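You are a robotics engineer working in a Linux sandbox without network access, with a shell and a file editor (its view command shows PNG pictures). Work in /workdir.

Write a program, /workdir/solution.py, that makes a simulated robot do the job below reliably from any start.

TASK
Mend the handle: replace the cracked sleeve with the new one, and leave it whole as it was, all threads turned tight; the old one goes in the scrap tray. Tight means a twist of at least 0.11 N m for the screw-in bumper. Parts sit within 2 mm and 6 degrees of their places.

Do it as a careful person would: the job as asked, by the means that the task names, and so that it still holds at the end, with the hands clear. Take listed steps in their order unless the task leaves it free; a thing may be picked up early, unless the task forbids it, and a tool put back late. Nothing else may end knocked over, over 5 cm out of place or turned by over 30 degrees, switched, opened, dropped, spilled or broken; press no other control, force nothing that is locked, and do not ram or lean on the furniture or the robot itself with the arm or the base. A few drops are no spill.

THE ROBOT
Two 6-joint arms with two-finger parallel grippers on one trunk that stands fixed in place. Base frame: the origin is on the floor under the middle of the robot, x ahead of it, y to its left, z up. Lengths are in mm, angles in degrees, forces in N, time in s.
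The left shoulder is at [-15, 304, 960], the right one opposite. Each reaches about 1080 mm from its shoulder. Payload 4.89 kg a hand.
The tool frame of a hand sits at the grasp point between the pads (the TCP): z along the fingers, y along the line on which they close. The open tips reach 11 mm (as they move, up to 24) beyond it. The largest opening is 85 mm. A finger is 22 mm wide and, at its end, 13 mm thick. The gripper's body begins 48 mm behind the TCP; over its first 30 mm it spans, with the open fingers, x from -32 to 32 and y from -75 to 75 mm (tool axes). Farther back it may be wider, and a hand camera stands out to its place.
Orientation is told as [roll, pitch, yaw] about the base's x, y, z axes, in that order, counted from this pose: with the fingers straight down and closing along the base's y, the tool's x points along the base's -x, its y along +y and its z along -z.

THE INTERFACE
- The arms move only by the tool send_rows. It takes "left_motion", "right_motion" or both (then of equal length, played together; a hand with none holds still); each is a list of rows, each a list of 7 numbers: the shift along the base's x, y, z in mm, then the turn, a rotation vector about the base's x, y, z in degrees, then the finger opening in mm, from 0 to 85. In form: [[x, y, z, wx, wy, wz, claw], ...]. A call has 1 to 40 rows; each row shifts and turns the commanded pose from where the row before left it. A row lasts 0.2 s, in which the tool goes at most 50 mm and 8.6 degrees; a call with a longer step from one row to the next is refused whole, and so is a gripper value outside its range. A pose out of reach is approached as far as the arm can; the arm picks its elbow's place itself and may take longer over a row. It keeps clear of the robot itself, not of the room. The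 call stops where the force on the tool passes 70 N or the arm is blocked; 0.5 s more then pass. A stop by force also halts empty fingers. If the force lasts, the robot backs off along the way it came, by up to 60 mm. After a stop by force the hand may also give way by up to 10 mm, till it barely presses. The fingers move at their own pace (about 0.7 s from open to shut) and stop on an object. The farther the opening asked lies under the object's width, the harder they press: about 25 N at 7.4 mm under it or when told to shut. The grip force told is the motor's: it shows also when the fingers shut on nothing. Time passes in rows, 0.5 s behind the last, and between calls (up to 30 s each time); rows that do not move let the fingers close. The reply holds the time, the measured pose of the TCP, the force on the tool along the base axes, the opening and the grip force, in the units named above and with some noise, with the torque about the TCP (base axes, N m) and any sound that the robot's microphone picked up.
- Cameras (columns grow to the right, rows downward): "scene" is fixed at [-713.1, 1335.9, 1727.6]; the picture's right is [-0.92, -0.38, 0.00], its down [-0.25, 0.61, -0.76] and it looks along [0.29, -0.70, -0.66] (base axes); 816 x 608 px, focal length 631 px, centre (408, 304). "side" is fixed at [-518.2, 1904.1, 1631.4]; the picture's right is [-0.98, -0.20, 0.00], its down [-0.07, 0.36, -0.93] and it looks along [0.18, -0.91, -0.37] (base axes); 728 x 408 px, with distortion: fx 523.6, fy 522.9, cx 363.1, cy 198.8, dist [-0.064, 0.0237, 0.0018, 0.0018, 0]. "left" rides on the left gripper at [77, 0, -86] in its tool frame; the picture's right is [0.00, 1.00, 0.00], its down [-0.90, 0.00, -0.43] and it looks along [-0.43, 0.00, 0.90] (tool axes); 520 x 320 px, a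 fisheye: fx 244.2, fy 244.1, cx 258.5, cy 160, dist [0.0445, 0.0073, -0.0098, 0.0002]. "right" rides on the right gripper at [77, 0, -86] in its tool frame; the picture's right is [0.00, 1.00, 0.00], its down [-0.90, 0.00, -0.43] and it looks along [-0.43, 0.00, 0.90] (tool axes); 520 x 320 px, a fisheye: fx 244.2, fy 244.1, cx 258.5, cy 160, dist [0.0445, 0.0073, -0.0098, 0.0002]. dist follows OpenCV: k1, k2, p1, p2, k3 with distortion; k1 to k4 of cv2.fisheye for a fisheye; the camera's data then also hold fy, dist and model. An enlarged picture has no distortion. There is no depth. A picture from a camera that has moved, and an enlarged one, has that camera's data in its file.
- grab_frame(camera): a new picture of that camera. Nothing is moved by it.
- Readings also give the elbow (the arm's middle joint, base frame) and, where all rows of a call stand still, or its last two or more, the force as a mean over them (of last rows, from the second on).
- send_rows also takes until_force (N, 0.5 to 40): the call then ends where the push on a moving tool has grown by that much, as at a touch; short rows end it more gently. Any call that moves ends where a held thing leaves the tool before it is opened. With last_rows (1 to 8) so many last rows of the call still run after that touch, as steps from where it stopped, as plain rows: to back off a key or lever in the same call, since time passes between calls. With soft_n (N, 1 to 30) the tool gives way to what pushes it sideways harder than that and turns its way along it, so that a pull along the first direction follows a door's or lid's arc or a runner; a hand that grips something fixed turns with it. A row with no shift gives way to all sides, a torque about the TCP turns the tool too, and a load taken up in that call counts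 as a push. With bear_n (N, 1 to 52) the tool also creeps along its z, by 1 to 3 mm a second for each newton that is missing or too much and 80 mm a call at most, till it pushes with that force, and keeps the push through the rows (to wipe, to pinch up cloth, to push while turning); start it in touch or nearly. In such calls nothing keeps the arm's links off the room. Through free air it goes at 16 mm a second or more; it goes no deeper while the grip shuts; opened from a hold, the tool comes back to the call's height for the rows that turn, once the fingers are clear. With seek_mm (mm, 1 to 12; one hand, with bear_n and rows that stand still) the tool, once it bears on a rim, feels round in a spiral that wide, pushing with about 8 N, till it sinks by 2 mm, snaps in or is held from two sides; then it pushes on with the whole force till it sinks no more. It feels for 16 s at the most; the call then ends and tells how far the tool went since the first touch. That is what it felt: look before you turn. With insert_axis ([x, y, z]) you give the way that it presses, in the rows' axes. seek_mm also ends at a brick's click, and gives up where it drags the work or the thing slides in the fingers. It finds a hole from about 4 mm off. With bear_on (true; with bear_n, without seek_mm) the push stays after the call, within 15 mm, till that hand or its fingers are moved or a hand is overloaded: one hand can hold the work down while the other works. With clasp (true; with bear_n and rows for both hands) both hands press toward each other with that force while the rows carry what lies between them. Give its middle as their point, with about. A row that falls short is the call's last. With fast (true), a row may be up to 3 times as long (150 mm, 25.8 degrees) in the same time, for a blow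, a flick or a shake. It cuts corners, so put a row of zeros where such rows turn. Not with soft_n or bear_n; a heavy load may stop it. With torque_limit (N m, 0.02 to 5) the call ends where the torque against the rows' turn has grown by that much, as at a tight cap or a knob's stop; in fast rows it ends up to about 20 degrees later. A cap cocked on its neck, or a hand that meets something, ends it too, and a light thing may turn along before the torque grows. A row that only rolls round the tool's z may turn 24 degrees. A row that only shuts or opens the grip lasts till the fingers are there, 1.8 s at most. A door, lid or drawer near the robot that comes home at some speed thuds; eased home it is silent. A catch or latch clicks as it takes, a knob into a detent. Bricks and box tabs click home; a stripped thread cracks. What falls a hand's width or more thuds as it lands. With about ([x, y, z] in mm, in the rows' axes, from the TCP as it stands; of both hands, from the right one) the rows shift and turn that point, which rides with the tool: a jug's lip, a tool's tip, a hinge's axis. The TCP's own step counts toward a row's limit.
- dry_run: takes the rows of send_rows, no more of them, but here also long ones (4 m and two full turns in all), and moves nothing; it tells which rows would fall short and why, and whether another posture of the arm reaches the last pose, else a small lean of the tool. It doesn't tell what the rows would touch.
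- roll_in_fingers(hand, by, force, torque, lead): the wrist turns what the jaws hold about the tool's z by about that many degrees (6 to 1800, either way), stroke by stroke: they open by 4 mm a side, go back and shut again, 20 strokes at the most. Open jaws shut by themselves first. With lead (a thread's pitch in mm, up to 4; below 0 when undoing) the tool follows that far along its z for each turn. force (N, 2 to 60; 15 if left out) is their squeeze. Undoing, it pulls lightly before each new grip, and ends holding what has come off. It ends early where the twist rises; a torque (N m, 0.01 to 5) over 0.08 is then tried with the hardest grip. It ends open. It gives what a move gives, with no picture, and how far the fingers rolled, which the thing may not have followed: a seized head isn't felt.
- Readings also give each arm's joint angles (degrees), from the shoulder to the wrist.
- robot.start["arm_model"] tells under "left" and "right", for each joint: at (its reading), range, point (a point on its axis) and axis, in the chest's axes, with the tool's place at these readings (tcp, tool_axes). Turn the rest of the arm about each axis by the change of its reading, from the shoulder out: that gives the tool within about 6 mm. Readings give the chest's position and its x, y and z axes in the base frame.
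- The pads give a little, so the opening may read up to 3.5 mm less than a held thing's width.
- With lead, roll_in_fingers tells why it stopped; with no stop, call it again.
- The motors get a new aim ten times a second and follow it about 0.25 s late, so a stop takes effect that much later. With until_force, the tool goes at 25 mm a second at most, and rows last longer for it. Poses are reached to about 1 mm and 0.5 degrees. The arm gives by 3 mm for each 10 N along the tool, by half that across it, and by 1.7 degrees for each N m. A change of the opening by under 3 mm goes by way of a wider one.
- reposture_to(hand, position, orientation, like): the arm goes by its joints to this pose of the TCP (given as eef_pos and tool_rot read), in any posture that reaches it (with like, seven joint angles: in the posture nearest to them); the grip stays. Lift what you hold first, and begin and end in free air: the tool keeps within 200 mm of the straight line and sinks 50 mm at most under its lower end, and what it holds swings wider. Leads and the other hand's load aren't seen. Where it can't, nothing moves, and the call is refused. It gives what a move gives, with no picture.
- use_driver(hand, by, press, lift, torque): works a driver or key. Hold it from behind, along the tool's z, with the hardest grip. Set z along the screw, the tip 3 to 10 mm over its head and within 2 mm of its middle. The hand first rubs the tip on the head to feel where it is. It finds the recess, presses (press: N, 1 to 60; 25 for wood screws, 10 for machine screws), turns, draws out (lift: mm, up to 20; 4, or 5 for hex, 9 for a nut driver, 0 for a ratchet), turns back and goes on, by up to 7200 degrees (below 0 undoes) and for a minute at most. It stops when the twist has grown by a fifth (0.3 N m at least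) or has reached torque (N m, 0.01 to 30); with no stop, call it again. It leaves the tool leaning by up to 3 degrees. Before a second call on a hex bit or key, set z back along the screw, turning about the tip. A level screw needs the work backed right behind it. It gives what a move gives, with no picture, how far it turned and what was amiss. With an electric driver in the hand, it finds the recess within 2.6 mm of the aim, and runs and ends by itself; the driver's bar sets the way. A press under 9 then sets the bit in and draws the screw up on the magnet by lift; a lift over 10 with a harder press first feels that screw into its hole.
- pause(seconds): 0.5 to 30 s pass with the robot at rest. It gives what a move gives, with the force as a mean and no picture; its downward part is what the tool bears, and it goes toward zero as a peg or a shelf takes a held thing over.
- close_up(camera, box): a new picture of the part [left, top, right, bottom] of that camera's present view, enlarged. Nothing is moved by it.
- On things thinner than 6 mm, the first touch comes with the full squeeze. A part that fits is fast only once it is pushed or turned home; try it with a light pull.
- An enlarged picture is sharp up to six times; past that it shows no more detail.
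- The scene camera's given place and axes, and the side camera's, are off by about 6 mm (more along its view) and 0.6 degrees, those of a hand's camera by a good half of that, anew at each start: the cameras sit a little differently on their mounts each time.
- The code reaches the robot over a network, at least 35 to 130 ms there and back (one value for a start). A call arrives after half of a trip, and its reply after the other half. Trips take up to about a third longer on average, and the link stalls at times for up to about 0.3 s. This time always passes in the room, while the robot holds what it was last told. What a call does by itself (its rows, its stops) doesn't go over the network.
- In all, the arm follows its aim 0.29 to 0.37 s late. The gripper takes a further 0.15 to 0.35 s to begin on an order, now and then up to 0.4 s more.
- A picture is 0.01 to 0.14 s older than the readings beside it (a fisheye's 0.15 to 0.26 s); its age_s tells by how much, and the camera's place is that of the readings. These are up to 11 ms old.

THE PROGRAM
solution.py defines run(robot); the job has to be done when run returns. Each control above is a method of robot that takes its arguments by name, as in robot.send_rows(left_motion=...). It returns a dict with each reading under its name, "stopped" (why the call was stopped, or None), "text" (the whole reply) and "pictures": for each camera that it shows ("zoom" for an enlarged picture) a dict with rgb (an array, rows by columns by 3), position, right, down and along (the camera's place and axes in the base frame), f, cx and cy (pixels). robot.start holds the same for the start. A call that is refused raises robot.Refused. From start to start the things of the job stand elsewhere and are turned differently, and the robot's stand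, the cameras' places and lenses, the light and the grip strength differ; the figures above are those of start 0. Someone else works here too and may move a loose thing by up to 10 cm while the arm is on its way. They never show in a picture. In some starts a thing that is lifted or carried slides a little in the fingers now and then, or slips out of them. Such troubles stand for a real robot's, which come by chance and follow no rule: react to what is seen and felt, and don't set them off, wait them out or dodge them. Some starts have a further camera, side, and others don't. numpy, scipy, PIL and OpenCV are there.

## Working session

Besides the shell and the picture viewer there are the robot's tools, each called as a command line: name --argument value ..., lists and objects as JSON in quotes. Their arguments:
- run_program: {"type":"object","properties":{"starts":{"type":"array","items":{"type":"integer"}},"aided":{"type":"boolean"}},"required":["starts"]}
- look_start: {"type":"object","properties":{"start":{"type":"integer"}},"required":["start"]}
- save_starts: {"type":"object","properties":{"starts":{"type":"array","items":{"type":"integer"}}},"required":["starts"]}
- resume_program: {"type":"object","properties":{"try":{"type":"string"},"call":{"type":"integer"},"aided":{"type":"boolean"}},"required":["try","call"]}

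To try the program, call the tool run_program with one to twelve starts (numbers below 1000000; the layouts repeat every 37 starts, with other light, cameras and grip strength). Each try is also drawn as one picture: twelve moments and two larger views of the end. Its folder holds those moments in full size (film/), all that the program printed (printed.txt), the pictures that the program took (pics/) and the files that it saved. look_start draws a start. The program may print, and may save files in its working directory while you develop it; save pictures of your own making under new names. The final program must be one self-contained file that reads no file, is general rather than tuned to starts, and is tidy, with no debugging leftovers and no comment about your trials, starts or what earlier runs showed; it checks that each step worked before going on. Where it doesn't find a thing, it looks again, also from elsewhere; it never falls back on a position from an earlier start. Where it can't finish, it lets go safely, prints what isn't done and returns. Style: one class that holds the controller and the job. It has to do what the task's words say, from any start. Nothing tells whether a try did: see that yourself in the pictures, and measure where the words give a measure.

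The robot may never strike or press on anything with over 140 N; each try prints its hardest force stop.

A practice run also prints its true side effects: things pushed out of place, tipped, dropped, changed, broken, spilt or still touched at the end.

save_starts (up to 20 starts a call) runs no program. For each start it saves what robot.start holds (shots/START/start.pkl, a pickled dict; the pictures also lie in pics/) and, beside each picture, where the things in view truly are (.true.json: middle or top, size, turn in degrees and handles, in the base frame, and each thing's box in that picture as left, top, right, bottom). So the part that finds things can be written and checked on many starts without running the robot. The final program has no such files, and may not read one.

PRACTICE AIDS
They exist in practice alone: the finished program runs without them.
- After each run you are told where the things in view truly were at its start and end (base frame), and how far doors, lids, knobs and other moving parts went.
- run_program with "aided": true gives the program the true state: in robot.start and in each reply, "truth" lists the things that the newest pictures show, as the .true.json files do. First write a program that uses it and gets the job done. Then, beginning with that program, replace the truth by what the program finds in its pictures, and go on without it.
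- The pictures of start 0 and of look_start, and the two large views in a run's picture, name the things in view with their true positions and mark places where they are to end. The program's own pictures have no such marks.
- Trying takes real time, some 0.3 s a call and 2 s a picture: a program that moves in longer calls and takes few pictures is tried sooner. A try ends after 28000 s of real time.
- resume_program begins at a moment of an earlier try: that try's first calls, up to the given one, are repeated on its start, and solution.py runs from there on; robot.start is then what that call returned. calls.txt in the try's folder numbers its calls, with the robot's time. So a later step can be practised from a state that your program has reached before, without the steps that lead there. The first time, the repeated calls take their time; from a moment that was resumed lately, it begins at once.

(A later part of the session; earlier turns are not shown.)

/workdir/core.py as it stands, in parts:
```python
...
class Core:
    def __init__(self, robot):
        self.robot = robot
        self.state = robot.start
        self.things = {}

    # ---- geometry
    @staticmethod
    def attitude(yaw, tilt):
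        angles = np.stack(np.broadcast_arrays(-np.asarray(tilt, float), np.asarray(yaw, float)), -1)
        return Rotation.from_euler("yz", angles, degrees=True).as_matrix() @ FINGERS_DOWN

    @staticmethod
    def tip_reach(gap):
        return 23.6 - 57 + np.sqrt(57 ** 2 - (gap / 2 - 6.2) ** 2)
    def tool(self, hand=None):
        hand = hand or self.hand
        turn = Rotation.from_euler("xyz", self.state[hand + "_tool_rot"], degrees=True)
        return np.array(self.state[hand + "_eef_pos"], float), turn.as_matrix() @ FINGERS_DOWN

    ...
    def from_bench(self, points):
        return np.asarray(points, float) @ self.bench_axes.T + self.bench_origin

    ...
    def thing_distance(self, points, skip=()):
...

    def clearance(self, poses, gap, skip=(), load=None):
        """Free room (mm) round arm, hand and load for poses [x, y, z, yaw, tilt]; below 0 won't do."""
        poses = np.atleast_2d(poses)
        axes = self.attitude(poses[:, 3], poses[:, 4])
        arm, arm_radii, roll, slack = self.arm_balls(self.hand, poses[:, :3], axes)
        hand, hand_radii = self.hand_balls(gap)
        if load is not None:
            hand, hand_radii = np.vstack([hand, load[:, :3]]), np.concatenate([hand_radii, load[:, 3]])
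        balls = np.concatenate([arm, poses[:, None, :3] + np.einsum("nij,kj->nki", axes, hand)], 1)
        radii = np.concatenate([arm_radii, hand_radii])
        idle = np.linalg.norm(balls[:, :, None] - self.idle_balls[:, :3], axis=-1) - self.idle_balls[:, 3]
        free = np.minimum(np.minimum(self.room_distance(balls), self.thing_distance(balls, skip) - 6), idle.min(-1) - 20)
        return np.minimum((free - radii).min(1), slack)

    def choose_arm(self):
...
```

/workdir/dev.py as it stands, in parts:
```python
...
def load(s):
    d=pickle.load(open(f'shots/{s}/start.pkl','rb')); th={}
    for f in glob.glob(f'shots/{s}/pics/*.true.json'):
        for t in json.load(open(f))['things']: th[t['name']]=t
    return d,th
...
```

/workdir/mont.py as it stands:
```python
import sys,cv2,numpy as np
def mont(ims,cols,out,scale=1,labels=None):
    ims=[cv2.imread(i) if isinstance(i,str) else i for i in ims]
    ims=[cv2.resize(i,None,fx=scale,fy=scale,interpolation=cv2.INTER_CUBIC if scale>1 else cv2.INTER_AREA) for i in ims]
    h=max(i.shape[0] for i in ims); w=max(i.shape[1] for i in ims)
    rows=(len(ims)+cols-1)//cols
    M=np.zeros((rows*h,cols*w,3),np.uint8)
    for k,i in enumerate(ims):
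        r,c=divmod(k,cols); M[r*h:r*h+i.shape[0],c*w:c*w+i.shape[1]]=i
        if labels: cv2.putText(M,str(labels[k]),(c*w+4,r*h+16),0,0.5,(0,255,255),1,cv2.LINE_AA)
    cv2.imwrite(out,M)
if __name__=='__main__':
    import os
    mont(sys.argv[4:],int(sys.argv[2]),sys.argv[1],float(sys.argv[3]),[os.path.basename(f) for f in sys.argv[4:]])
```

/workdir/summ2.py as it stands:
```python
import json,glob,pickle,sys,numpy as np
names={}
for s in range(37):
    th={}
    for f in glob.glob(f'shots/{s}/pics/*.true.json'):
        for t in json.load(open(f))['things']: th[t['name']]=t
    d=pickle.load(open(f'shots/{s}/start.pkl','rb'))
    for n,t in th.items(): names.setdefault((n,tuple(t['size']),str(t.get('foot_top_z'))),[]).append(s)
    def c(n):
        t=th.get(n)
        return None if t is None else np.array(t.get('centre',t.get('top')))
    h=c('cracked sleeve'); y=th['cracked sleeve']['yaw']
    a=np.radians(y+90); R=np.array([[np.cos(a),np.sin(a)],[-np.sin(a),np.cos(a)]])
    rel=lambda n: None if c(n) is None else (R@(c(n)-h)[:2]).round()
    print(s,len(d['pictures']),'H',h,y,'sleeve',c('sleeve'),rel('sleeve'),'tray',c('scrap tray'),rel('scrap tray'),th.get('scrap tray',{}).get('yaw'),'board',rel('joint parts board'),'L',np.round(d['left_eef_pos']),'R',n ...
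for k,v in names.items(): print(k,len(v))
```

View /workdir/start0/pics/000_scene.png

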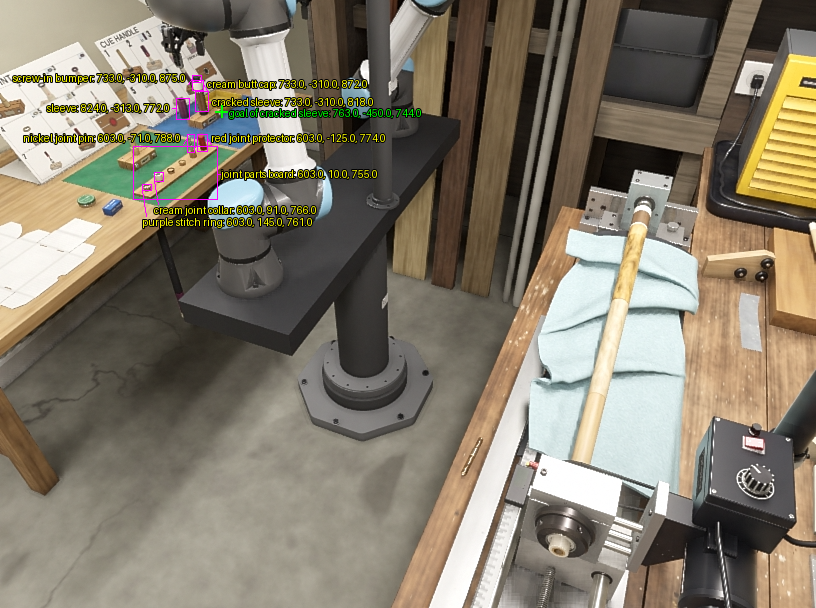

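```bash
cd /workdir && python3 summ2.py | cut -c1-200 | head -40; ls runs/010_start6 runs/010_start6/pics | head -60
```

```text
0 4 H [ 733. -310.  818.] -90.0 sleeve [ 824. -313.  772.] [91. -3.] tray [ 763. -450.  744.] [  30. -140.] -90.0 board [-130.  320.] L [ 474.   -9. 1101.] R [ 332. -337. 1121.]
1 4 H [844. 264. 818.] -45.0 sleeve [852. 138. 772.] [-83. -95.] tray [964. 186. 744.] [  30. -140.] -45.0 board [-131.  320.] L [ 502.  400. 1181.] R [ 473.  -25. 1138.]
2 4 H [ 783. -310.  818.] -90.0 sleeve [ 926. -356.  772.] [143. -46.] tray [ 697. -398.  744.] [-86. -88.] -50.0 board None L [ 387.  -26. 1184.] R [ 402. -392. 1164.]
3 4 H [808. 370. 818.] -45.0 sleeve [981. 225. 772.] [  20. -225.] tray [734. 211. 754.] [-165.  -60.] -133.0 board [-130.  320.] L [ 560.  571. 1105.] R [ 559.   45. 1078.]
4 4 H [808. 299. 818.] -45.0 sleeve [906. 279. 772.] [ 55. -83.] tray [701. 194. 744.] [-150.    1.] 134.0 board [-130.  320.] L [ 526.  494. 1120.] R [ 475.   11. 1098.]
5 4 H [773. 334. 818.] -45.0 sleeve [665. 317. 772.] [-88.  64.] tray [809. 146. 744.] [-107. -158.] 122.0 board [-129.  320.] L [ 588.  524. 1098.] R [ 475.  -19. 1127.]
6 4 H [ 733. -360.  818.] -90.0 sleeve [ 638. -435.  772.] [-95. -75.] tray [ 763. -500.  744.] [  30. -140.] -90.0 board [-130.  320.] L [ 473.  -41. 1161.] R [ 390. -402. 1142.]
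7 4 H [879. 299. 818.] -45.0 sleeve [1045.  297.  772.] [ 116. -119.] tray [882.  76. 744.] [-156. -160.] 120.0 board [-130.  320.] L [ 526.  496. 1148.] R [ 474.  -23. 1170.]
8 4 H [879. 299. 818.] -45.0 sleeve [757. 273. 772.] [-105.   68.] tray [924. 128. 744.] [ -89. -153.] -164.0 board [-130.  320.] L [ 592.  484. 1093.] R [ 473.  -43. 1140.]
9 4 H [773. 334. 818.] -45.0 sleeve [742. 187. 772.] [-126.  -82.] tray [868. 226. 744.] [  -9. -144.] -17.0 board [-129.  320.] L [ 572.  567. 1142.] R [ 474.  -19. 1110.]
10 4 H [808. 370. 818.] -45.0 sleeve [804. 224. 772.] [-106. -100.] tray [928. 292. 744.] [  30. -140.] -45.0 board [-130.  320.] L [ 515.  581. 1076.] R [ 560.    5. 1089.]
11 4 H [808. 370. 818.] -45.0 sleeve [757. 166. 772.] [-180. -108.] tray [928. 292. 744.] [  30. -140.] -45.0 board [-130.  320.] L [ 554.  504. 1177.] R [ 474.   20. 1176.]
12 4 H [ 683. -360.  818.] -90.0 sleeve [ 813. -305.  772.] [130.  55.] tray [ 521. -456.  754.] [-162.  -96.] 161.0 board [-130.  320.] L [ 559.  -36. 1088.] R [ 386. -406. 1127.]
13 4 H [773. 334. 818.] -45.0 sleeve [804. 112. 772.] [-135. -179.] tray [868. 366. 744.] [ 90. -45.] -134.0 board [-129.  320.] L [ 452.  499. 1116.] R [ 472.  -46. 1138.]
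14 4 H [ 683. -360.  818.] -90.0 sleeve [ 565. -422.  772.] [-118.  -62.] tray [ 713. -500.  744.] [  30. -140.] -90.0 board [-130.  320.] L [ 469.  -68. 1086.] R [ 373. -416. 1096.]
15 4 H [879. 299. 818.] -45.0 sleeve [952. 109. 772.] [ -83. -186.] tray [815. 162. 744.] [-142.  -52.] 168.0 board [-130.  320.] L [ 459.  323. 1139.] R [ 555.  -80. 1116.]
16 4 H [844. 264. 818.] -45.0 sleeve [694. 230. 772.] [-130.   82.] tray [937. 128. 744.] [ -30. -162.] -139.0 board [-131.  320.] L [ 479.  365. 1160.] R [ 548. -118. 1141.]
17 4 H [808. 370. 818.] -45.0 sleeve [682. 290. 772.] [-146.   33.] tray [867. 221. 744.] [ -64. -147.] 13.0 board [-130.  320.] L [ 403.  463. 1139.] R [ 473.   32. 1131.]
18 4 H [737. 370. 818.] -45.0 sleeve [724. 206. 772.] [-125. -107.] tray [818. 250. 744.] [ -28. -142.] -135.0 board [-130.  320.] L [ 470.  458. 1077.] R [ 475.    8. 1153.]
19 4 H [808. 299. 818.] -45.0 sleeve [761. 215. 772.] [-93. -26.] tray [902. 185. 744.] [ -14. -147.] 86.0 board [-130.  320.] L [ 446.  341. 1169.] R [ 474.  -18. 1138.]
20 4 H [844. 264. 818.] -45.0 sleeve [772. 205. 772.] [-93.   9.] tray [901. 102. 744.] [ -74. -155.] -79.0 board [-131.  320.] L [ 583.  386. 1114.] R [ 559.  -54. 1091.]
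21 4 H [808. 370. 818.] -45.0 sleeve [743. 302. 772.] [-94.  -2.] tray [928. 292. 744.] [  30. -140.] -45.0 board [-130.  320.] L [ 540.  513. 1077.] R [ 473.   -0. 1156.]
22 4 H [844. 334. 818.] -45.0 sleeve [877. 151. 772.] [-106. -153.] tray [964. 257. 744.] [  30. -139.] -45.0 board [-130.  321.] L [ 556.  507. 1151.] R [ 474.   -6. 1123.]
23 4 H [ 733. -360.  818.] -90.0 sleeve [ 593. -322.  772.] [-140.   38.] tray [ 725. -499.  744.] [  -8. -139.] 71.0 board [-130.  320.] L [ 474.    6. 1120.] R [ 365. -425. 1171.]
24 4 H [773. 334. 818.] -45.0 sleeve [891. 325. 772.] [ 77. -90.] tray [680. 269. 744.] [-112.   20.] -16.0 board [-129.  320.] L [ 428.  447. 1092.] R [ 473.  -30. 1104.]
25 4 H [844. 264. 818.] -45.0 sleeve [872.  -7. 772.] [-172. -211.] tray [850. 123. 744.] [ -95. -104.] -133.0 board None L [ 479.  294. 1182.] R [ 388.  -29. 1183.]
26 4 H [773. 334. 818.] -45.0 sleeve [863. 124. 772.] [ -85. -212.] tray [701. 251. 744.] [-110.   -8.] 114.0 board [-129.  320.] L [ 446.  438. 1134.] R [ 472.  -38. 1118.]
27 4 H [ 733. -360.  818.] -90.0 sleeve [ 599. -501.  772.] [-134. -141.] tray [ 583. -367.  754.] [-150.   -7.] 111.0 board [-130.  320.] L [ 559.  -39. 1088.] R [ 394. -466. 1112.]
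28 4 H [844. 264. 818.] -45.0 sleeve [962. 294. 772.] [105. -62.] tray [934. 131. 744.] [ -30. -158.] -45.0 board [-131.  320.] L [ 575.  508. 1115.] R [ 473.  -32. 1175.]
29 4 H [808. 370. 818.] -45.0 sleeve [852. 155. 772.] [-121. -183.] tray [724. 250. 744.] [-144.  -25.] -115.0 board [-130.  320.] L [ 498.  427. 1159.] R [ 475.  -17. 1148.]
30 4 H [844. 264. 818.] -45.0 sleeve [893. 121. 772.] [ -66. -136.] tray [964. 186. 744.] [  30. -140.] -45.0 board [-131.  320.] L [ 512.  351. 1103.] R [ 546. -126. 1157.]
31 4 H [ 733. -360.  818.] -90.0 sleeve [ 780. -235.  772.] [ 47. 125.] tray [ 718. -511.  744.] [ -15. -151.] -179.0 board [-130.  320.] L [ 474.  -12. 1137.] R [ 388. -406. 1147.]
32 4 H [ 683. -360.  818.] -90.0 sleeve [ 564. -427.  772.] [-119.  -67.] tray [ 676. -479.  744.] [  -7. -119.] -180.0 board [-130.  320.] L [ 382.  -71. 1140.] R [ 343. -443. 1086.]
33 4 H [844. 264. 818.] -45.0 sleeve [701. 190. 772.] [-153.   49.] tray [964. 186. 744.] [  30. -140.] -45.0 board [-131.  320.] L [ 465.  417. 1147.] R [ 556.  -68. 1088.]
34 4 H [737. 370. 818.] -45.0 sleeve [830. 401. 772.] [ 88. -44.] tray [728. 210. 744.] [-120. -107.] 12.0 board [-130.  320.] L [ 482.  491. 1095.] R [ 474.   20. 1132.]
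35 4 H [844. 264. 818.] -45.0 sleeve [780. 161. 772.] [-118.  -28.] tray [928.  87. 744.] [ -66. -185.] 164.0 board [-131.  320.] L [ 592.  435. 1172.] R [ 470.  -64. 1160.]
36 4 H [844. 334. 818.] -45.0 sleeve [809. 220. 772.] [-105.  -56.] tray [964. 257. 744.] [  30. -139.] -45.0 board [-130.  321.] L [ 479.  474. 1088.] R [ 470.  -62. 1170.]
('sleeve', (31.0, 31.0, 64.0), '[740.0, 804.0]') 37
('black stitch ring', (31.0, 31.0, 6.0), '[850.0, 856.0]') 21
('cream butt cap', (31.0, 31.0, 25.0), '[860.0, 885.0]') 37
runs/010_start6:
calls.txt
film
film.png
pics
printed.txt
solution.py

runs/010_start6/pics:
000_left.json
000_left.png
000_right.json
000_right.png
000_scene.json
000_scene.png
000_side.json
000_side.png
003_right.json
003_right.png
009_right.json
009_right.png
012_right.json
012_right.png
014_right.json
014_right.png
021_right.json
021_right.png
028_right.json
028_right.png
030_right.json
030_right.png
037_right.json
037_right.png
044_right.json
044_right.png
```

```bash
cd /workdir && python3 mont.py v/a.png 3 1 runs/010_start6/pics/003_right.png runs/010_start6/pics/009_right.png runs/010_start6/pics/014_right.png runs/010_start5/pics/003_left.png runs/010_start5/pics/009_left.png runs/010_start8/pics/003_left.png runs/010_start9/pics/003_left.png runs/010_start9/pics/009_left.png runs/010_start10/pics/009_left.png; ls runs/005_start0/pics runs/006_start0/pics runs/007_start0/pics runs/008_start0/pics runs/009_start0/pics | grep -v json | tr '\n' ' '
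```

```text
runs/005_start0/pics: 000_left.png 000_right.png 000_scene.png 000_side.png 035_right.png 036_zoom.png 039_right.png 041_right.png 042_zoom.png 045_right.png 046_zoom.png 049_right.png 050_zoom.png  runs/006_start0/pics: 049_right.png 050_scene.png 051_zoom.png 053_right.png 054_scene.png 055_zoom.png 057_right.png 058_scene.png 059_zoom.png  runs/007_start0/pics: 000_left.png 000_right.png 000_scene.png 000_side.png 007_right.png 010_right.png 013_right.png 016_right.png 017_zoom.png 019_right.png 020_zoom.png 022_right.png 023_zoom.png  runs/008_start0/pics: 035_right.png 037_right.png 044_right.png 045_scene.png 046_zoom.png 048_right.png 049_scene.png 050_zoom.png 052_right.png 054_right.png 055_scene.png 056_zoom.png 058_right.png 059_scene.png 060_zoom.png 061_zoom.png  runs/009_start0/pics: 000_left.png 000_right.png 000_scene.png 000_side.png 046_right.png 053_right.png 059_right.png 066_right.png 073_right.png 080_right.png 086_right.png 095_right.png 104_right.png 112_right.png [ WARN:0@0.053] global loadsave.cpp:275 findDecoder imread_('runs/010_start5/pics/009_left.png'): can't open/read file: check file path/integrity
[ WARN:0@0.053] global loadsave.cpp:275 findDecoder imread_('runs/010_start8/pics/003_left.png'): can't open/read file: check file path/integrity
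[ WARN:0@0.063] global loadsave.cpp:275 findDecoder imread_('runs/010_start9/pics/009_left.png'): can't open/read file: check file path/integrity
[ WARN:0@0.064] global loadsave.cpp:275 findDecoder imread_('runs/010_start10/pics/009_left.png'): can't open/read file: check file path/integrity
Traceback (most recent call last):
  File "/workdir/mont.py", line 14, in <module>
    mont(sys.argv[4:],int(sys.argv[2]),sys.argv[1],float(sys.argv[3]),[os.path.basename(f) for f in sys.argv[4:]])
    ~~~~^^^^^^^^^^^^^^^^^^^^^^^^^^^^^^^^^^^^^^^^^^^^^^^^^^^^^^^^^^^^^^^^^^^^^^^^^^^^^^^^^^^^^^^^^^^^^^^^^^^^^^^^^^
  File "/workdir/mont.py", line 4, in mont
    ims=[cv2.resize(i,None,fx=scale,fy=scale,interpolation=cv2.INTER_CUBIC if scale>1 else cv2.INTER_AREA) for i in ims]
         ~~~~~~~~~~^^^^^^^^^^^^^^^^^^^^^^^^^^^^^^^^^^^^^^^^^^^^^^^^^^^^^^^^^^^^^^^^^^^^^^^^^^^^^^^^^^^^^^^
cv2.error: OpenCV(4.12.0) /io/opencv/modules/imgproc/src/resize.cpp:4208: error: (-215:Assertion failed) !ssize.empty() in function 'resize'
```

View /workdir/v/a.png

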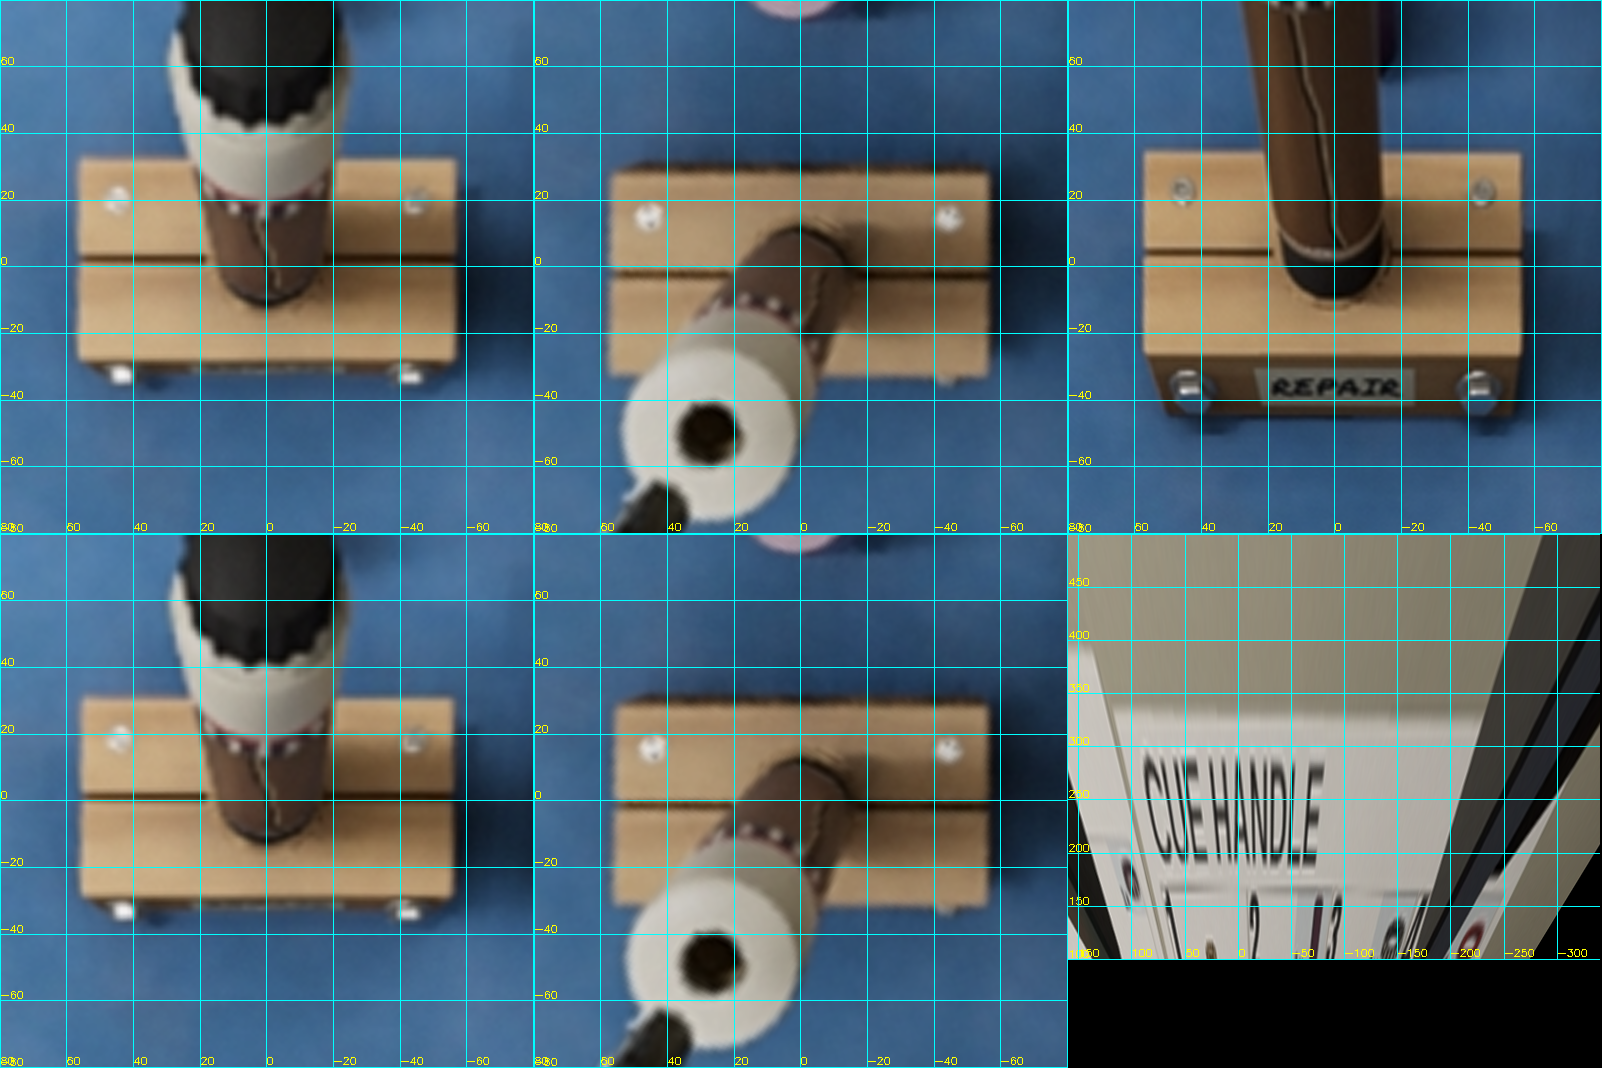

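```bash
cd /workdir && ls runs/010_start{5,8,9,10,12}/pics | grep -v json | tr '\n' ' '; python3 mont.py v/a.png 3 1 runs/010_start6/pics/{003,009,014}_right.png runs/007_start0/pics/{007,010,013,016,019,022}_right.png runs/009_start0/pics/{046,095,112}_right.png
```

```text
runs/010_start10/pics: 000_left.png 000_right.png 000_scene.png 000_side.png 003_left.png 010_left.png 017_left.png 019_left.png 024_left.png 026_left.png 029_left.png 036_left.png 042_left.png  runs/010_start12/pics: 000_left.png 000_right.png 000_scene.png 000_side.png 003_right.png 010_right.png 017_right.png 019_right.png 027_right.png 033_right.png 035_right.png 043_right.png 049_right.png  runs/010_start5/pics: 000_left.png 000_right.png 000_scene.png 000_side.png 003_left.png 010_left.png 016_left.png 019_left.png 026_left.png 033_left.png 035_left.png 042_left.png 049_left.png  runs/010_start8/pics: 000_left.png 000_right.png 000_scene.png 000_side.png 002_left.png 010_left.png 016_left.png 018_left.png 026_left.png 032_left.png 035_left.png 042_left.png 048_left.png  runs/010_start9/pics: 000_left.png 000_right.png 000_scene.png 000_side.png 003_left.png 010_left.png 017_left.png 019_left.png 027_left.png 033_left.png 035_left.png 043_left.png 050_left.png 
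```

View /workdir/v/a.png

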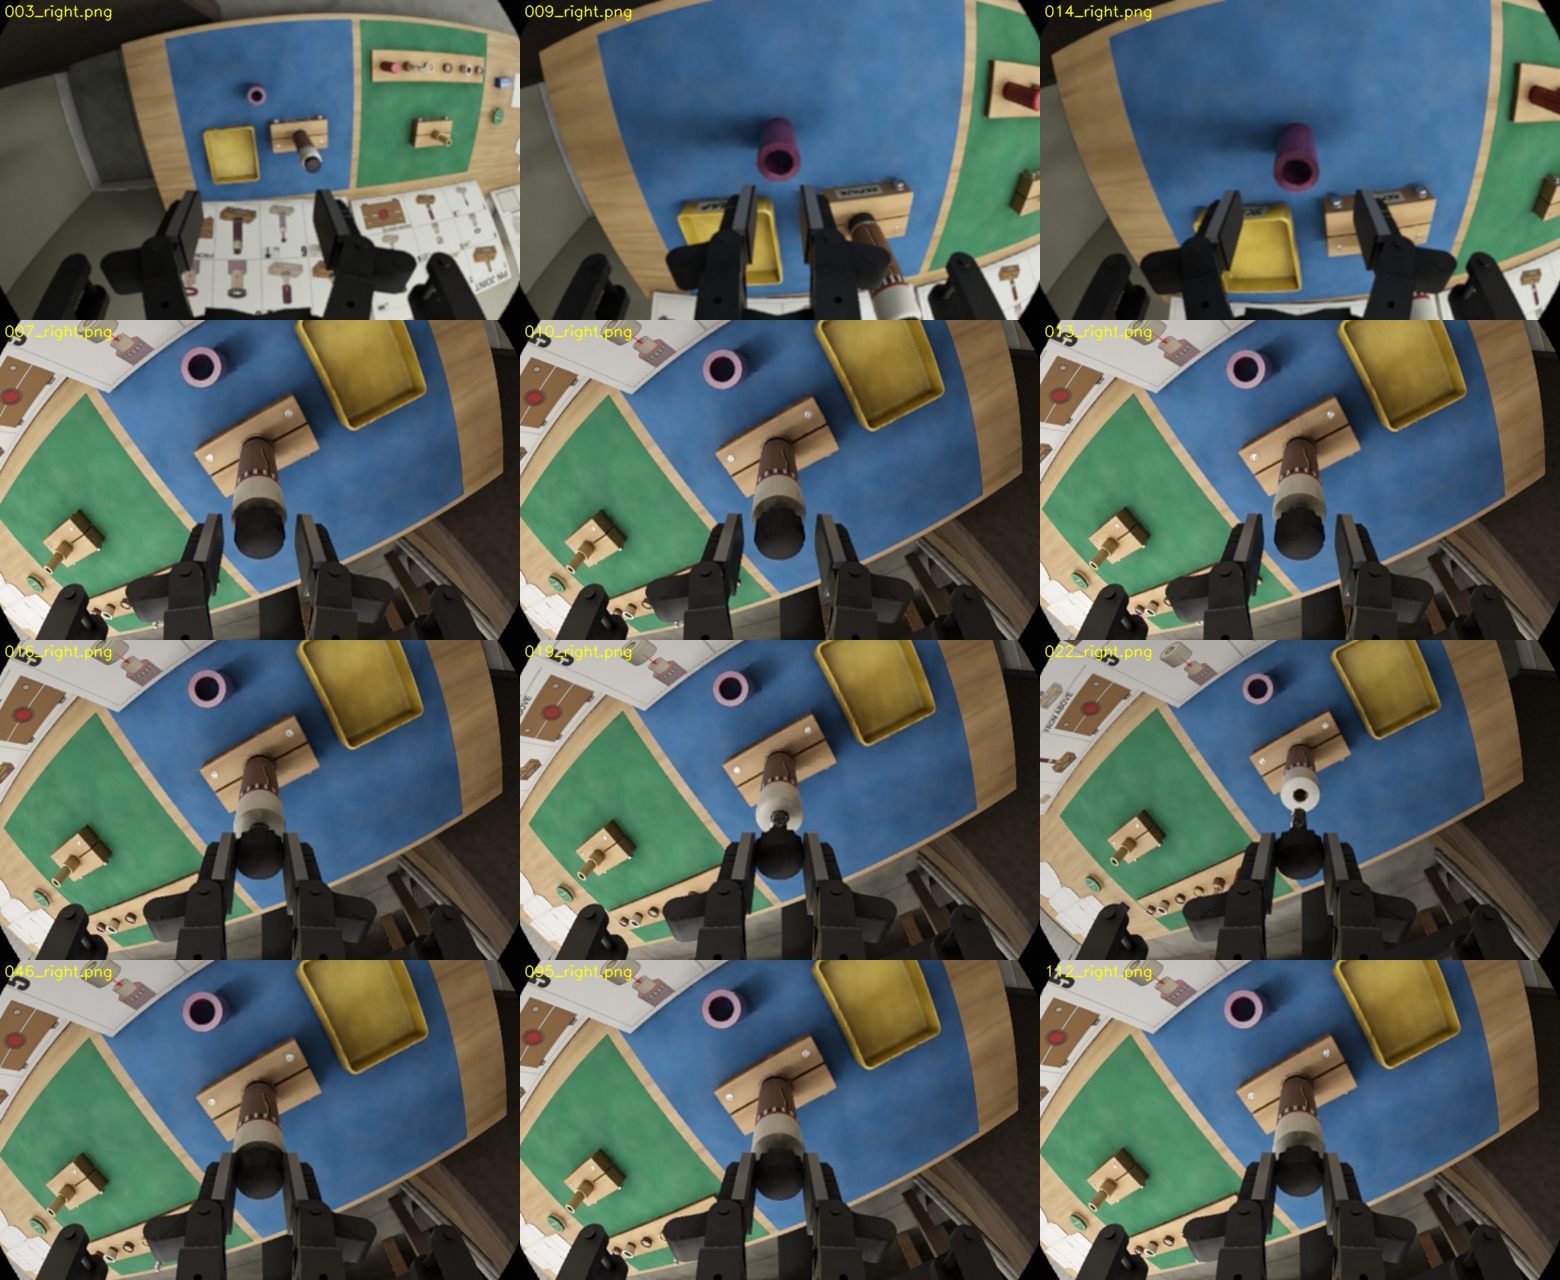

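```bash
cd /workdir && mkdir -p src && python3 - <<'E'
import re
core=open('core.py').read()
i=core.index('    # ---- geometry')
geo=core[i:]
geo=geo.replace("return np.minimum((free - radii).min(1), slack)","return np.minimum((free - radii).min(1), 4 * slack)")
geo=geo.replace("def clearance(self, poses, gap, skip=(), load=None):","def clearance(self, poses, gap, skip=()):")
geo=geo.replace("""        if load is not None:
            hand, hand_radii = np.vstack([hand, load[:, :3]]), np.concatenate([hand_radii, load[:, 3]])
""","""        if self.load is not None:
            foot, axis, height = self.load
            hand = np.vstack([hand, foot + np.outer(np.linspace(16, height - 10, 4), axis)])
            hand_radii = np.concatenate([hand_radii, [16] * 4])
""")
open('src/b_geo.py','w').write(geo)
E
cat > src/a_head.py <<'E'
import numpy as np
import cv2
from scipy.optimize import least_squares
from scipy.spatial.transform import Rotation

UP = np.array([0.0, 0.0, 1.0])
FINGERS_DOWN = np.diag([-1.0, 1.0, -1.0])


class Unfinished(Exception):
    """The job can't go on."""


class HandleMender:
    def __init__(self, robot):
        self.robot = robot
        self.state = robot.start
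        self.things = {}
        self.load = None
        self.gap = 85

E
cat > src/c_motion.py <<'E'

    # ---- motion
    def send(self, rows, **options):
        rows = [[float(v) for v in row] for row in rows]
        self.state = self.robot.send_rows(**{self.hand + "_motion": rows}, **options)
        stopped = self.state["stopped"]
        if stopped or "bear_n" in options or "soft_n" in options:
            self.aim, self.aim_axes = self.tool()
        else:
            for row in rows:
                self.aim = self.aim + row[:3]
                self.aim_axes = Rotation.from_rotvec(row[3:6], degrees=True).as_matrix() @ self.aim_axes
        return stopped

    def still(self, count=2, **options):
        return self.send([[0] * 6 + [self.gap]] * count, **options)

    def set_gap(self, gap):
        self.gap = gap
        return self.still()

    def pose(self):
        closing, along = self.aim_axes[:, 1], self.aim_axes[:, 2]
        yaw = np.degrees(np.arctan2(-closing[0], closing[1]))
        tilt = np.degrees(np.arctan2(along @ np.cross(closing, UP), -along[2]))
        return np.array([*self.aim, self.ahead + (yaw - self.ahead + 180) % 360 - 180, tilt])

    def force(self):
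        return np.array(self.state[self.hand + "_contact_force"], float)

    @staticmethod
    def raised(pose, by):
        return np.add(pose, [0, 0, by, 0, 0])

    @staticmethod
    def sample(corners, step):
        path = [corners[0]]
        for a, b in zip(corners, corners[1:]):
            count = int(np.ceil(max(np.linalg.norm(b[:3] - a[:3]) / step, np.hypot(*(b[3:] - a[3:])) / 7.5)))
            path += list(np.linspace(a, b, count + 1)[1:])
        return np.array(path)

    def follow(self, corners, step=35, **options):
        path = self.sample([self.pose(), *[np.asarray(c, float) for c in corners]], step)
        path = path[1:] if len(path) > 1 else path
        axes = np.concatenate([self.aim_axes[None], self.attitude(path[:, 3], path[:, 4])])
        turns = Rotation.from_matrix(axes[1:] @ axes[:-1].transpose(0, 2, 1)).as_rotvec(degrees=True)
        rows = np.c_[np.diff(np.vstack([self.aim, path[:, :3]]), axis=0), turns, np.full(len(path), self.gap)]
        for first in range(0, len(rows), 38):
            stopped = self.send([*rows[first:first + 38], *[[0] * 6 + [self.gap]] * 2], **options)
            if stopped:
                return stopped
        return None

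    def route(self, start, goal, skip=()):
        """The corners of a short way with room to spare, or None."""
        hub = self.from_bench([-50, 20, 0])
        ways = [[start, goal]]
        for height in self.bench_origin[2] + np.arange(80, 330, 30):
            first, last = (self.raised(p, max(0, height - p[2])) for p in (start, goal))
            ways += [[start, first, last, goal],
                     [start, first, np.array([*hub[:2], height, *(start[3:] + goal[3:]) / 2]), last, goal]]
        ends = self.clearance([start, goal], self.gap, skip)
        best, best_cost = None, np.inf
        for way in ways:
            path = self.sample(way, 12)
            free = self.clearance(path, self.gap, skip)
            gone = np.r_[0, np.cumsum(np.linalg.norm(np.diff(path, axis=0), axis=1))]
            wanted = np.minimum(np.minimum(ends[0] + 0.2 * gone, ends[1] + 0.2 * (gone[-1] - gone)), 18)
            cost = gone[-1] + 40 * max(0, (wanted - free).max())
            if free.min() > min(0, *ends) - 1 and cost < best_cost:
                best, best_cost = way[1:], cost
        return best

    def travel(self, goal, skip=(), step=35):
        way = self.route(self.pose(), np.asarray(goal, float), skip)
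        if way is None:
            raise Unfinished("no free way for the arm")
        return self.follow(way, step)

    def settle(self, point, within=0.6, axes=(0, 1, 2)):
        """Nudge the TCP till it reads at the point."""
        for _ in range(6):
            miss = np.zeros(3)
            miss[list(axes)] = (np.asarray(point[:3]) - self.tool()[0])[list(axes)]
            if np.linalg.norm(miss) < within:
                return True
            if self.send([[*miss, 0, 0, 0, self.gap], *[[0] * 6 + [self.gap]] * 2]):
                break
        return False

    def spin(self, by, rise=0.0, step=23.5, **options):
        count = int(np.ceil(abs(by) / step))
        return self.send([[0, 0, rise / count, 0, 0, by / count, self.gap]] * count + [[0] * 6 + [self.gap]], **options)

    def grip(self, width):
        self.set_gap(width - 9)
        self.still()
        return self.holds(width)

    def holds(self, width):
        gap, force = self.state[self.hand + "_finger_gap"], self.state[self.hand + "_grip_force"]
        return width - 4 < gap < width + 2 and force > 8

    def attitudes(self, tilts=range(-45, 46, 5)):
        yaw, tilt = np.meshgrid(self.ahead + np.arange(-165, 166, 15), tilts)
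        return np.c_[yaw.ravel(), tilt.ravel()]

    def best_pose(self, point, gap, rise, skip, tilts=range(-45, 46, 5), near=None):
        """The most upright pose at a point with room there and on the way up from it; and its cost."""
        turns = self.attitudes(tilts)
        poses = np.c_[np.tile(point, (len(turns), 1)), turns]
        free = np.min([self.clearance(self.raised(poses, up), gap, skip) for up in (0, rise / 2, rise)], 0)
        near = self.ahead if near is None else near
        cost = np.abs(turns[:, 1]) + 0.03 * np.abs(turns[:, 0] - near) - 1.5 * np.minimum(free, 14) + 1000 * (free < 0)
        return poses[np.argmin(cost)], cost.min()
E
cat > src/z_log.py <<'E'

import json
class Logged:
    """dev only: logs every call"""
    def __init__(s,r):
        s.r=r; s.start=r.start; s.Refused=r.Refused; s.n=0; s.truth={}; s.tag=''; s.f=open('log.jsonl','w'); s.note(r.start,'start',{})
    def note(s,o,name,kw):
        for t in o.get('truth',[]) or []: s.truth[t['name']]=t
        keep=('sleeve','cracked sleeve','black stitch ring','red trim ring','cream butt cap','screw-in bumper','scrap tray')
        d={k:(v.tolist() if hasattr(v,'tolist') else v) for k,v in o.items() if k not in('pictures','truth','arm_model','text')}
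        d['extra']=[l for l in o.get('text','').split('\n') if l and not l.startswith(('left_','right_','chest','clock','left joints','right joints','stops so','stopped'))]
        a={k:(v if not k.endswith('_motion') else [len(v)]+np.round(np.sum(v,0)[:6],2).tolist()+[v[-1][6]]) for k,v in kw.items()}
        d.update(n=s.n,call=name,args=a,tag=s.tag,truth={t['name']:{k:t[k] for k in ('centre','top','yaw','tilt') if k in t} for t in o.get('truth',[]) or [] if t['name'] in keep})
        s.f.write(json.dumps(d,default=lambda v:np.asarray(v).tolist())+'\n'); s.f.flush()
    def say(s,*a):
        s.f.write(json.dumps({'say':' '.join(str(np.round(x,2).tolist()) if isinstance(x,(np.ndarray,float,np.floating)) else str(x) for x in a),'n':s.n})+'\n'); s.f.flush()
    def __getattr__(s,name):
        def f(**kw):
            o=getattr(s.r,name)(**kw); s.n+=1; s.note(o,name,kw); return o
        return f
E
cat > src/x_e6.py <<'E'

class Dev(HandleMender):
    def tr(s,name):
        t=s.robot.truth[name]; return np.array(t.get('centre',t.get('top')),float)
    def snap(s,tag):
        s.robot.tag=tag; return s.robot.grab_frame(camera=s.hand)
    def tag(s,t): s.robot.tag=t
    def cyl(s,name,foot,h): s.things[name]=(np.array(foot,float),np.eye(3),None,(15.5,15.5,h))
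    def flat(s,name): p=s.tr(name); p[2]=740; return p
    def take(s,foot,h):
        tcp,axes=s.tool(); s.load=((foot-tcp)@axes,UP@axes,h)
    def begin(s):
        t=s.robot.truth['cracked sleeve']; h=s.flat('cracked sleeve')
        s.bench_origin=h; s.bench_axes=Rotation.from_euler('z',t['yaw']+90,degrees=True).as_matrix(); s.choose_arm()
        s.aim,s.aim_axes=s.tool(); s.cyl('handle',h,160); s.h=h
        s.travel([*s.from_bench([0,-40,0])[:2],1010,s.ahead,0]); s.snap('overview'); s.update()
    def update(s):
        t=s.robot.truth['scrap tray']; s.things['tray']=(s.flat('scrap tray'),Rotation.from_euler('z',t['yaw'],degrees=True).as_matrix(),(-50,-60,0),(50,60,28))
        s.cyl('sleeve',s.flat('sleeve'),64)
    def unscrew(s):
        h=s.h
        for dy,z in((0,985),(120,960),(-60,975),(-150,945)):
            s.travel([*h[:2],z,s.ahead+dy,0]); s.snap('calib')
        s.gap=40; s.tag('down'); s.follow([[*h[:2],911,s.ahead-150,0]],15); s.settle([*h[:2],911],0.8)
        for k in range(12):
            s.tag('stroke%d'%k); s.set_gap(17); s.spin(300,1.25)
            if k>=6:
                s.still(3); f0=s.force(); p=s.pose(); s.tag('pull'); s.follow([s.raised(p,3)]); f1=s.force(); s.follow([p])
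                s.robot.say('pull',f1-f0)
                if f1[2]-f0[2]>-3: break
            s.set_gap(36); s.spin(-300)
        s.tag('loose'); s.set_gap(45); s.snap('loose'); s.cyl('handle',h,170)
    def study(s):
        s.begin(); s.unscrew(); h=s.h
        yaw=s.ahead; s.spin(yaw-s.pose()[3])
        for z in (876.5,875.5,874.5,872.5,871.5):
            s.tag('z%.1f'%z); s.follow([[*h[:2],z,yaw,0]],12); s.settle([*h[:2],z],0.4); s.grip(31); p=s.pose()
            s.follow([s.raised(p,10)],5); s.snap('z%.1f up'%z); s.follow([s.raised(p,0.5)],5); s.set_gap(45)
        s.tag('stack'); s.follow([[*h[:2],874,yaw,0]],12); s.settle([*h[:2],874],0.5); s.grip(31); s.snap('stack gripped'); s.take(h+[0,0,110],60)
        g=s.pose(); s.follow([s.raised(g,45)],8); s.snap('stack up'); s.cyl('handle',h,139)
        load,s.load=s.load,None
        best=None
        for X in range(-170,120,20):
            for Y in range(-160,100,20):
                p=s.from_bench([X,Y,0]); d=float(s.thing_distance(p+[0,0,40.]+np.array([[0,0,0]]),())[0])
                dd=min(np.linalg.norm(p-s.things[n][0])-r for n,r in(('tray',70),('sleeve',16),('handle',60)))
                if dd<50: continue
                q,c=s.best_pose(p+[0,0,24],50,60,(),[0]); c+=-min(dd,90)*.3+np.hypot(X,Y)*.05
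                if best is None or c<best[0]: best=(c,q,p)
        s.robot.say('park',*best); s.load=load; _,q,park=best
        s.tag('park'); s.travel(s.raised(q,25)); s.snap('park hover'); s.follow([s.raised(q,6)],8); s.settle(s.raised(q,6)); s.follow([s.raised(q,-6)],1.5,until_force=3)
        s.snap('parked'); s.set_gap(50); s.load=None; s.follow([s.raised(q,80)],20); s.snap('park clear'); s.cyl('stack',s.flat('cream butt cap'),60)
        # old sleeve
        s.update(); tq,c=s.best_pose(s.things['tray'][0]+[0,0,62],45,70,()); g,c2=s.best_pose(h+[0,0,104],50,100,('handle',),[tq[4]],tq[3]); s.robot.say('tray',tq,c,g,c2)
        s.tag('old'); s.travel(s.raised(g,80)); s.snap('old hover'); s.follow([g],15); s.settle(g); s.grip(31); s.snap('old gripped'); s.take(h+[0,0,46],64)
        s.follow([s.raised(g,110)],10); s.snap('old up')
        s.tag('to tray'); s.travel(s.raised(tq,45)); s.snap('tray hover'); s.follow([s.raised(tq,6)],10); s.follow([s.raised(tq,-6)],1.5,until_force=3); s.set_gap(50); s.load=None
        s.follow([s.raised(tq,70)],20); s.snap('tray clear'); s.cyl('old',s.flat('cracked sleeve'),68)
        # new sleeve
        s.update(); sp=s.flat('sleeve'); g,c=s.best_pose(sp+[0,0,58],50,60,('sleeve',)); s.tag('new'); s.travel(s.raised(g,60)); s.snap('new hover')
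        s.follow([g],15); s.settle(g); s.grip(31); s.snap('new gripped'); s.take(sp,64); del s.things['sleeve']; s.follow([s.raised(g,30)],10); s.snap('new up')
        q,c=s.best_pose(h+[0,0,104],50,105,('handle',),[g[4]],g[3]); s.tag('new on'); s.travel(s.raised(q,108)); s.snap('new over')
        s.insert('sleeve',h+[0,0,46],32,93); s.set_gap(50); s.load=None; s.follow([s.raised(q,80)],20); s.snap('new clear')
        sp=s.flat('cream butt cap'); g,c=s.best_pose(sp+[0,0,24.5],50,70,('stack',),[0],yaw); s.tag('restack'); s.travel(s.raised(g,70)); s.snap('stack hover')
        s.follow([s.raised(g,8)],15); s.settle(g,0.5); s.grip(31); s.snap('stack regripped'); s.take(sp,60); del s.things['stack']; s.follow([s.raised(g,25)],10); s.snap('stack reup')
        s.tag('stack on'); s.travel([*h[:2],874+45,yaw,0]); s.snap('stack over'); s.insert('cream butt cap',h+[0,0,110],22.5,29); s.set_gap(45); s.load=None; s.snap('stack on')
        s.follow([[*h[:2],920,yaw,0]],15); s.spin(150); s.snap('screw'); s.settle([*h[:2],920],0.8)
        for k in range(5):
            s.tag('in%d'%k); s.set_gap(17); s.spin(-300,-1.25,torque_limit=0.1); s.set_gap(36); s.spin(s.ahead+150-s.pose()[3])
        s.spin(-150); s.tag('roll')
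        for k in range(3):
            s.state=s.robot.roll_in_fingers(hand=s.hand,by=1200,force=20,torque=0.16,lead=1.5); s.snap('rolled')
            if s.state['stopped'] or 'twist' in s.state['text']: break
        s.aim,s.aim_axes=s.tool(); s.set_gap(45); s.follow([[*h[:2],990,s.ahead,0]]); s.snap('end')
    def insert(s,name,seat,mid,depth):
        for k in range(2):
            foot=s.tr(name)-[0,0,mid]; s.settle(s.tool()[0]+seat+[0,0,depth+4]-foot,0.6)
        s.snap('aligned'); s.still(3); p=s.pose(); s.tag('push')
        st=s.follow([s.raised(p,-depth-8)],3,until_force=6); s.snap('pushed')
        if s.tr(name)[2]-mid-seat[2]>3:
            s.tag('seek'); s.still(5,bear_n=10,seek_mm=4,insert_axis=[0,0,-1]); s.snap('sought')
            s.follow([s.raised(s.pose(),seat[2]+mid-s.tr(name)[2]-4)],3,until_force=8); s.snap('pushed2')
def run(robot):
    Dev(Logged(robot)).study()
E
cat > showlog.py <<'E'
import sys,json,numpy as np,re
d=sys.argv[1]; pat=sys.argv[2] if len(sys.argv)>2 else '.'; parts=sys.argv[3] if len(sys.argv)>3 else ''
AB={'n':'sleeve','o':'cracked sleeve','k':'black stitch ring','r':'red trim ring','c':'cream butt cap','b':'screw-in bumper','t':'scrap tray'}
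L=[json.loads(l) for l in open(f'runs/{d}/log.jsonl')]
hand='left' if any('left_motion' in l.get('args',{}) for l in L) else 'right'
lo,hi=(map(int,sys.argv[4].split('-')) if len(sys.argv)>4 else (0,9999))
f=lambda v:','.join('%g'%x for x in v)
for l in L:
    if not lo<=l['n']<=hi: continue
    if 'say' in l:
        print('  #',l['n'],l['say']); continue
    if not re.search(pat,l['tag']+' '+l['call']): continue
    a=dict(l['args']); m=a.pop(hand+'_motion',None); a.pop('camera',None); a.pop('hand',None)
    o=[l['n'],l['tag']]
    if m: o+=['[%s]'%f(m)]
    else: o+=[l['call'][:4]]
    if a: o+=[' '.join('%s=%s'%kv for kv in a.items())]
    if hand+'_eef_pos' in l: o+=['t%.0f'%l['clock'],'p',f(l[hand+'_eef_pos']),'y%.0f'%l[hand+'_tool_rot'][2],'F',f(l[hand+'_contact_force']),'T%g'%l[hand+'_wrist_torque'][2],'g%g/%g'%(l[hand+'_finger_gap'],l[hand+'_grip_force'])]
    if l.get('stopped'): o+=['STOP',l['stopped'][:110]]
    ex=[e for e in l['extra'] if not e.startswith(('The force is','A new pic','picture','Picture'))]
    if ex and l['call'] not in('grab_frame','close_up','start'): o+=[str(ex)[:300]]
    for p in parts:
        t=l['truth'].get(AB[p])
        if t: o+=['|'+p,f(t.get('centre',t.get('top')))+('' if not t.get('tilt') else ' t%g'%t['tilt'])+(' y%g'%t['yaw'] if p=='b' else '')]
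    print(*o)
E
cat src/a_head.py src/b_geo.py src/c_motion.py src/z_log.py src/x_e6.py > solution.py; python3 -c "import solution"
```

```text
(no output)
```

run_program --starts '[0]' --aided true

```text
start 0: the program crashed; ended at 279 s after 170 calls; force stops 0; side effects: butt cracked is still touched; picture: runs/011_start0/film.png
truly, at the start (base frame, mm): sleeve middle [824.0, -313.0, 772.0], turned -81.0 degrees; black stitch ring middle [733.0, -310.0, 853.0], turned -90.0 degrees; cream butt cap middle [733.0, -310.0, 872.0], turned -90.0 degrees; screw-in bumper middle [733.0, -310.0, 875.0], turned -90.0 degrees; cracked sleeve middle [733.0, -310.0, 818.0], turned -90.0 degrees; scrap tray top [763.0, -450.0, 744.0], turned -90.0 degrees; nickel joint pin middle [603.0, -71.0, 788.0], turned -90.0 degrees; brass joint ring middle [603.0, -17.0, 760.0], turned -90.0 degrees; black joint ring middle [603.0, 37.0, 760.0], turned -90.0 degrees; red joint protector middle [603.0, -125.0, 774.0], turned -90.0 degrees; cream joint collar middle [603.0, 91.0, 766.0], turned -90.0 degrees; joint parts board middle [603.0, 10.0, 755.0], turned -90.0 degrees; purple stitch ring middle [603.0, 145.0, 761.0], turned -90.0 degrees
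truly, at the end (base frame, mm): sleeve middle [824.0, -313.0, 772.0], turned -81.0 degrees; black stitch ring middle [584.0, -310.0, 743.0], turned -90.0 degrees; red trim ring middle [584.0, -310.0, 748.0], turned -90.0 degrees; cream butt cap middle [584.0, -310.0, 762.0], turned -88.0 degrees; screw-in bumper middle [584.0, -310.0, 766.0], turned 150.0 degrees; cracked sleeve middle [760.0, -426.0, 776.0], turned -83.0 degrees; scrap tray top [763.0, -450.0, 744.0], turned -90.0 degrees; scrap tray middle [763.0, -450.0, 754.0], turned -90.0 degrees; handle leaflet middle [964.0, -412.0, 873.0], turned -90.0 degrees; red joint protector middle [603.0, -125.0, 774.0], turned -90.0 degrees; nickel joint pin middle [603.0, -71.0, 788.0], turned -90.0 degrees; brass joint ring middle [603.0, -17.0, 760.0], turned -90.0 degrees; black joint ring middle [603.0, 37.0, 760.0], turned -90.0 degrees; cream joint collar middle [603.0, 91.0, 766.0], turned -90.0 degrees; joint parts board middle [603.0, 10.0, 755.0], turned -90.0 degrees; purple stitch ring middle [603.0, 145.0, 761.0], turned -90.0 degrees
Traceback (most recent call last):
  File "solution.py", line 355, in run
    Dev(Logged(robot)).study()
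    ~~~~~~~~~~~~~~~~~~~~~~~~^^
  File "solution.py", line 332, in study
    s.follow([g],15); s.settle(g); s.grip(31); s.snap('new gripped'); s.take(sp,64); del s.things['sleeve']; s.follow([s.raised(g,30)],10); s.snap('new up')
                      ~~~~~~~~^^^
  File "solution.py", line 223, in settle
    if self.send([[*miss, 0, 0, 0, self.gap], *[[0] * 6 + [self.gap]] * 2]):
       ~~~~~~~~~^^^^^^^^^^^^^^^^^^^^^^^^^^^^^^^^^^^^^^^^^^^^^^^^^^^^^^^^^^^
  File "solution.py", line 140, in send
    self.state = self.robot.send_rows(**{self.hand + "_motion": rows}, **options)
                 ~~~~~~~~~~~~~~~~~~~~^^^^^^^^^^^^^^^^^^^^^^^^^^^^^^^^^^^^^^^^^^^^
  File "solution.py", line 270, in f
    o=getattr(s.r,name)(**kw); s.n+=1; s.note(o,name,kw); return o
Refused: row 1 steps farther than a row can; nothing moved
```

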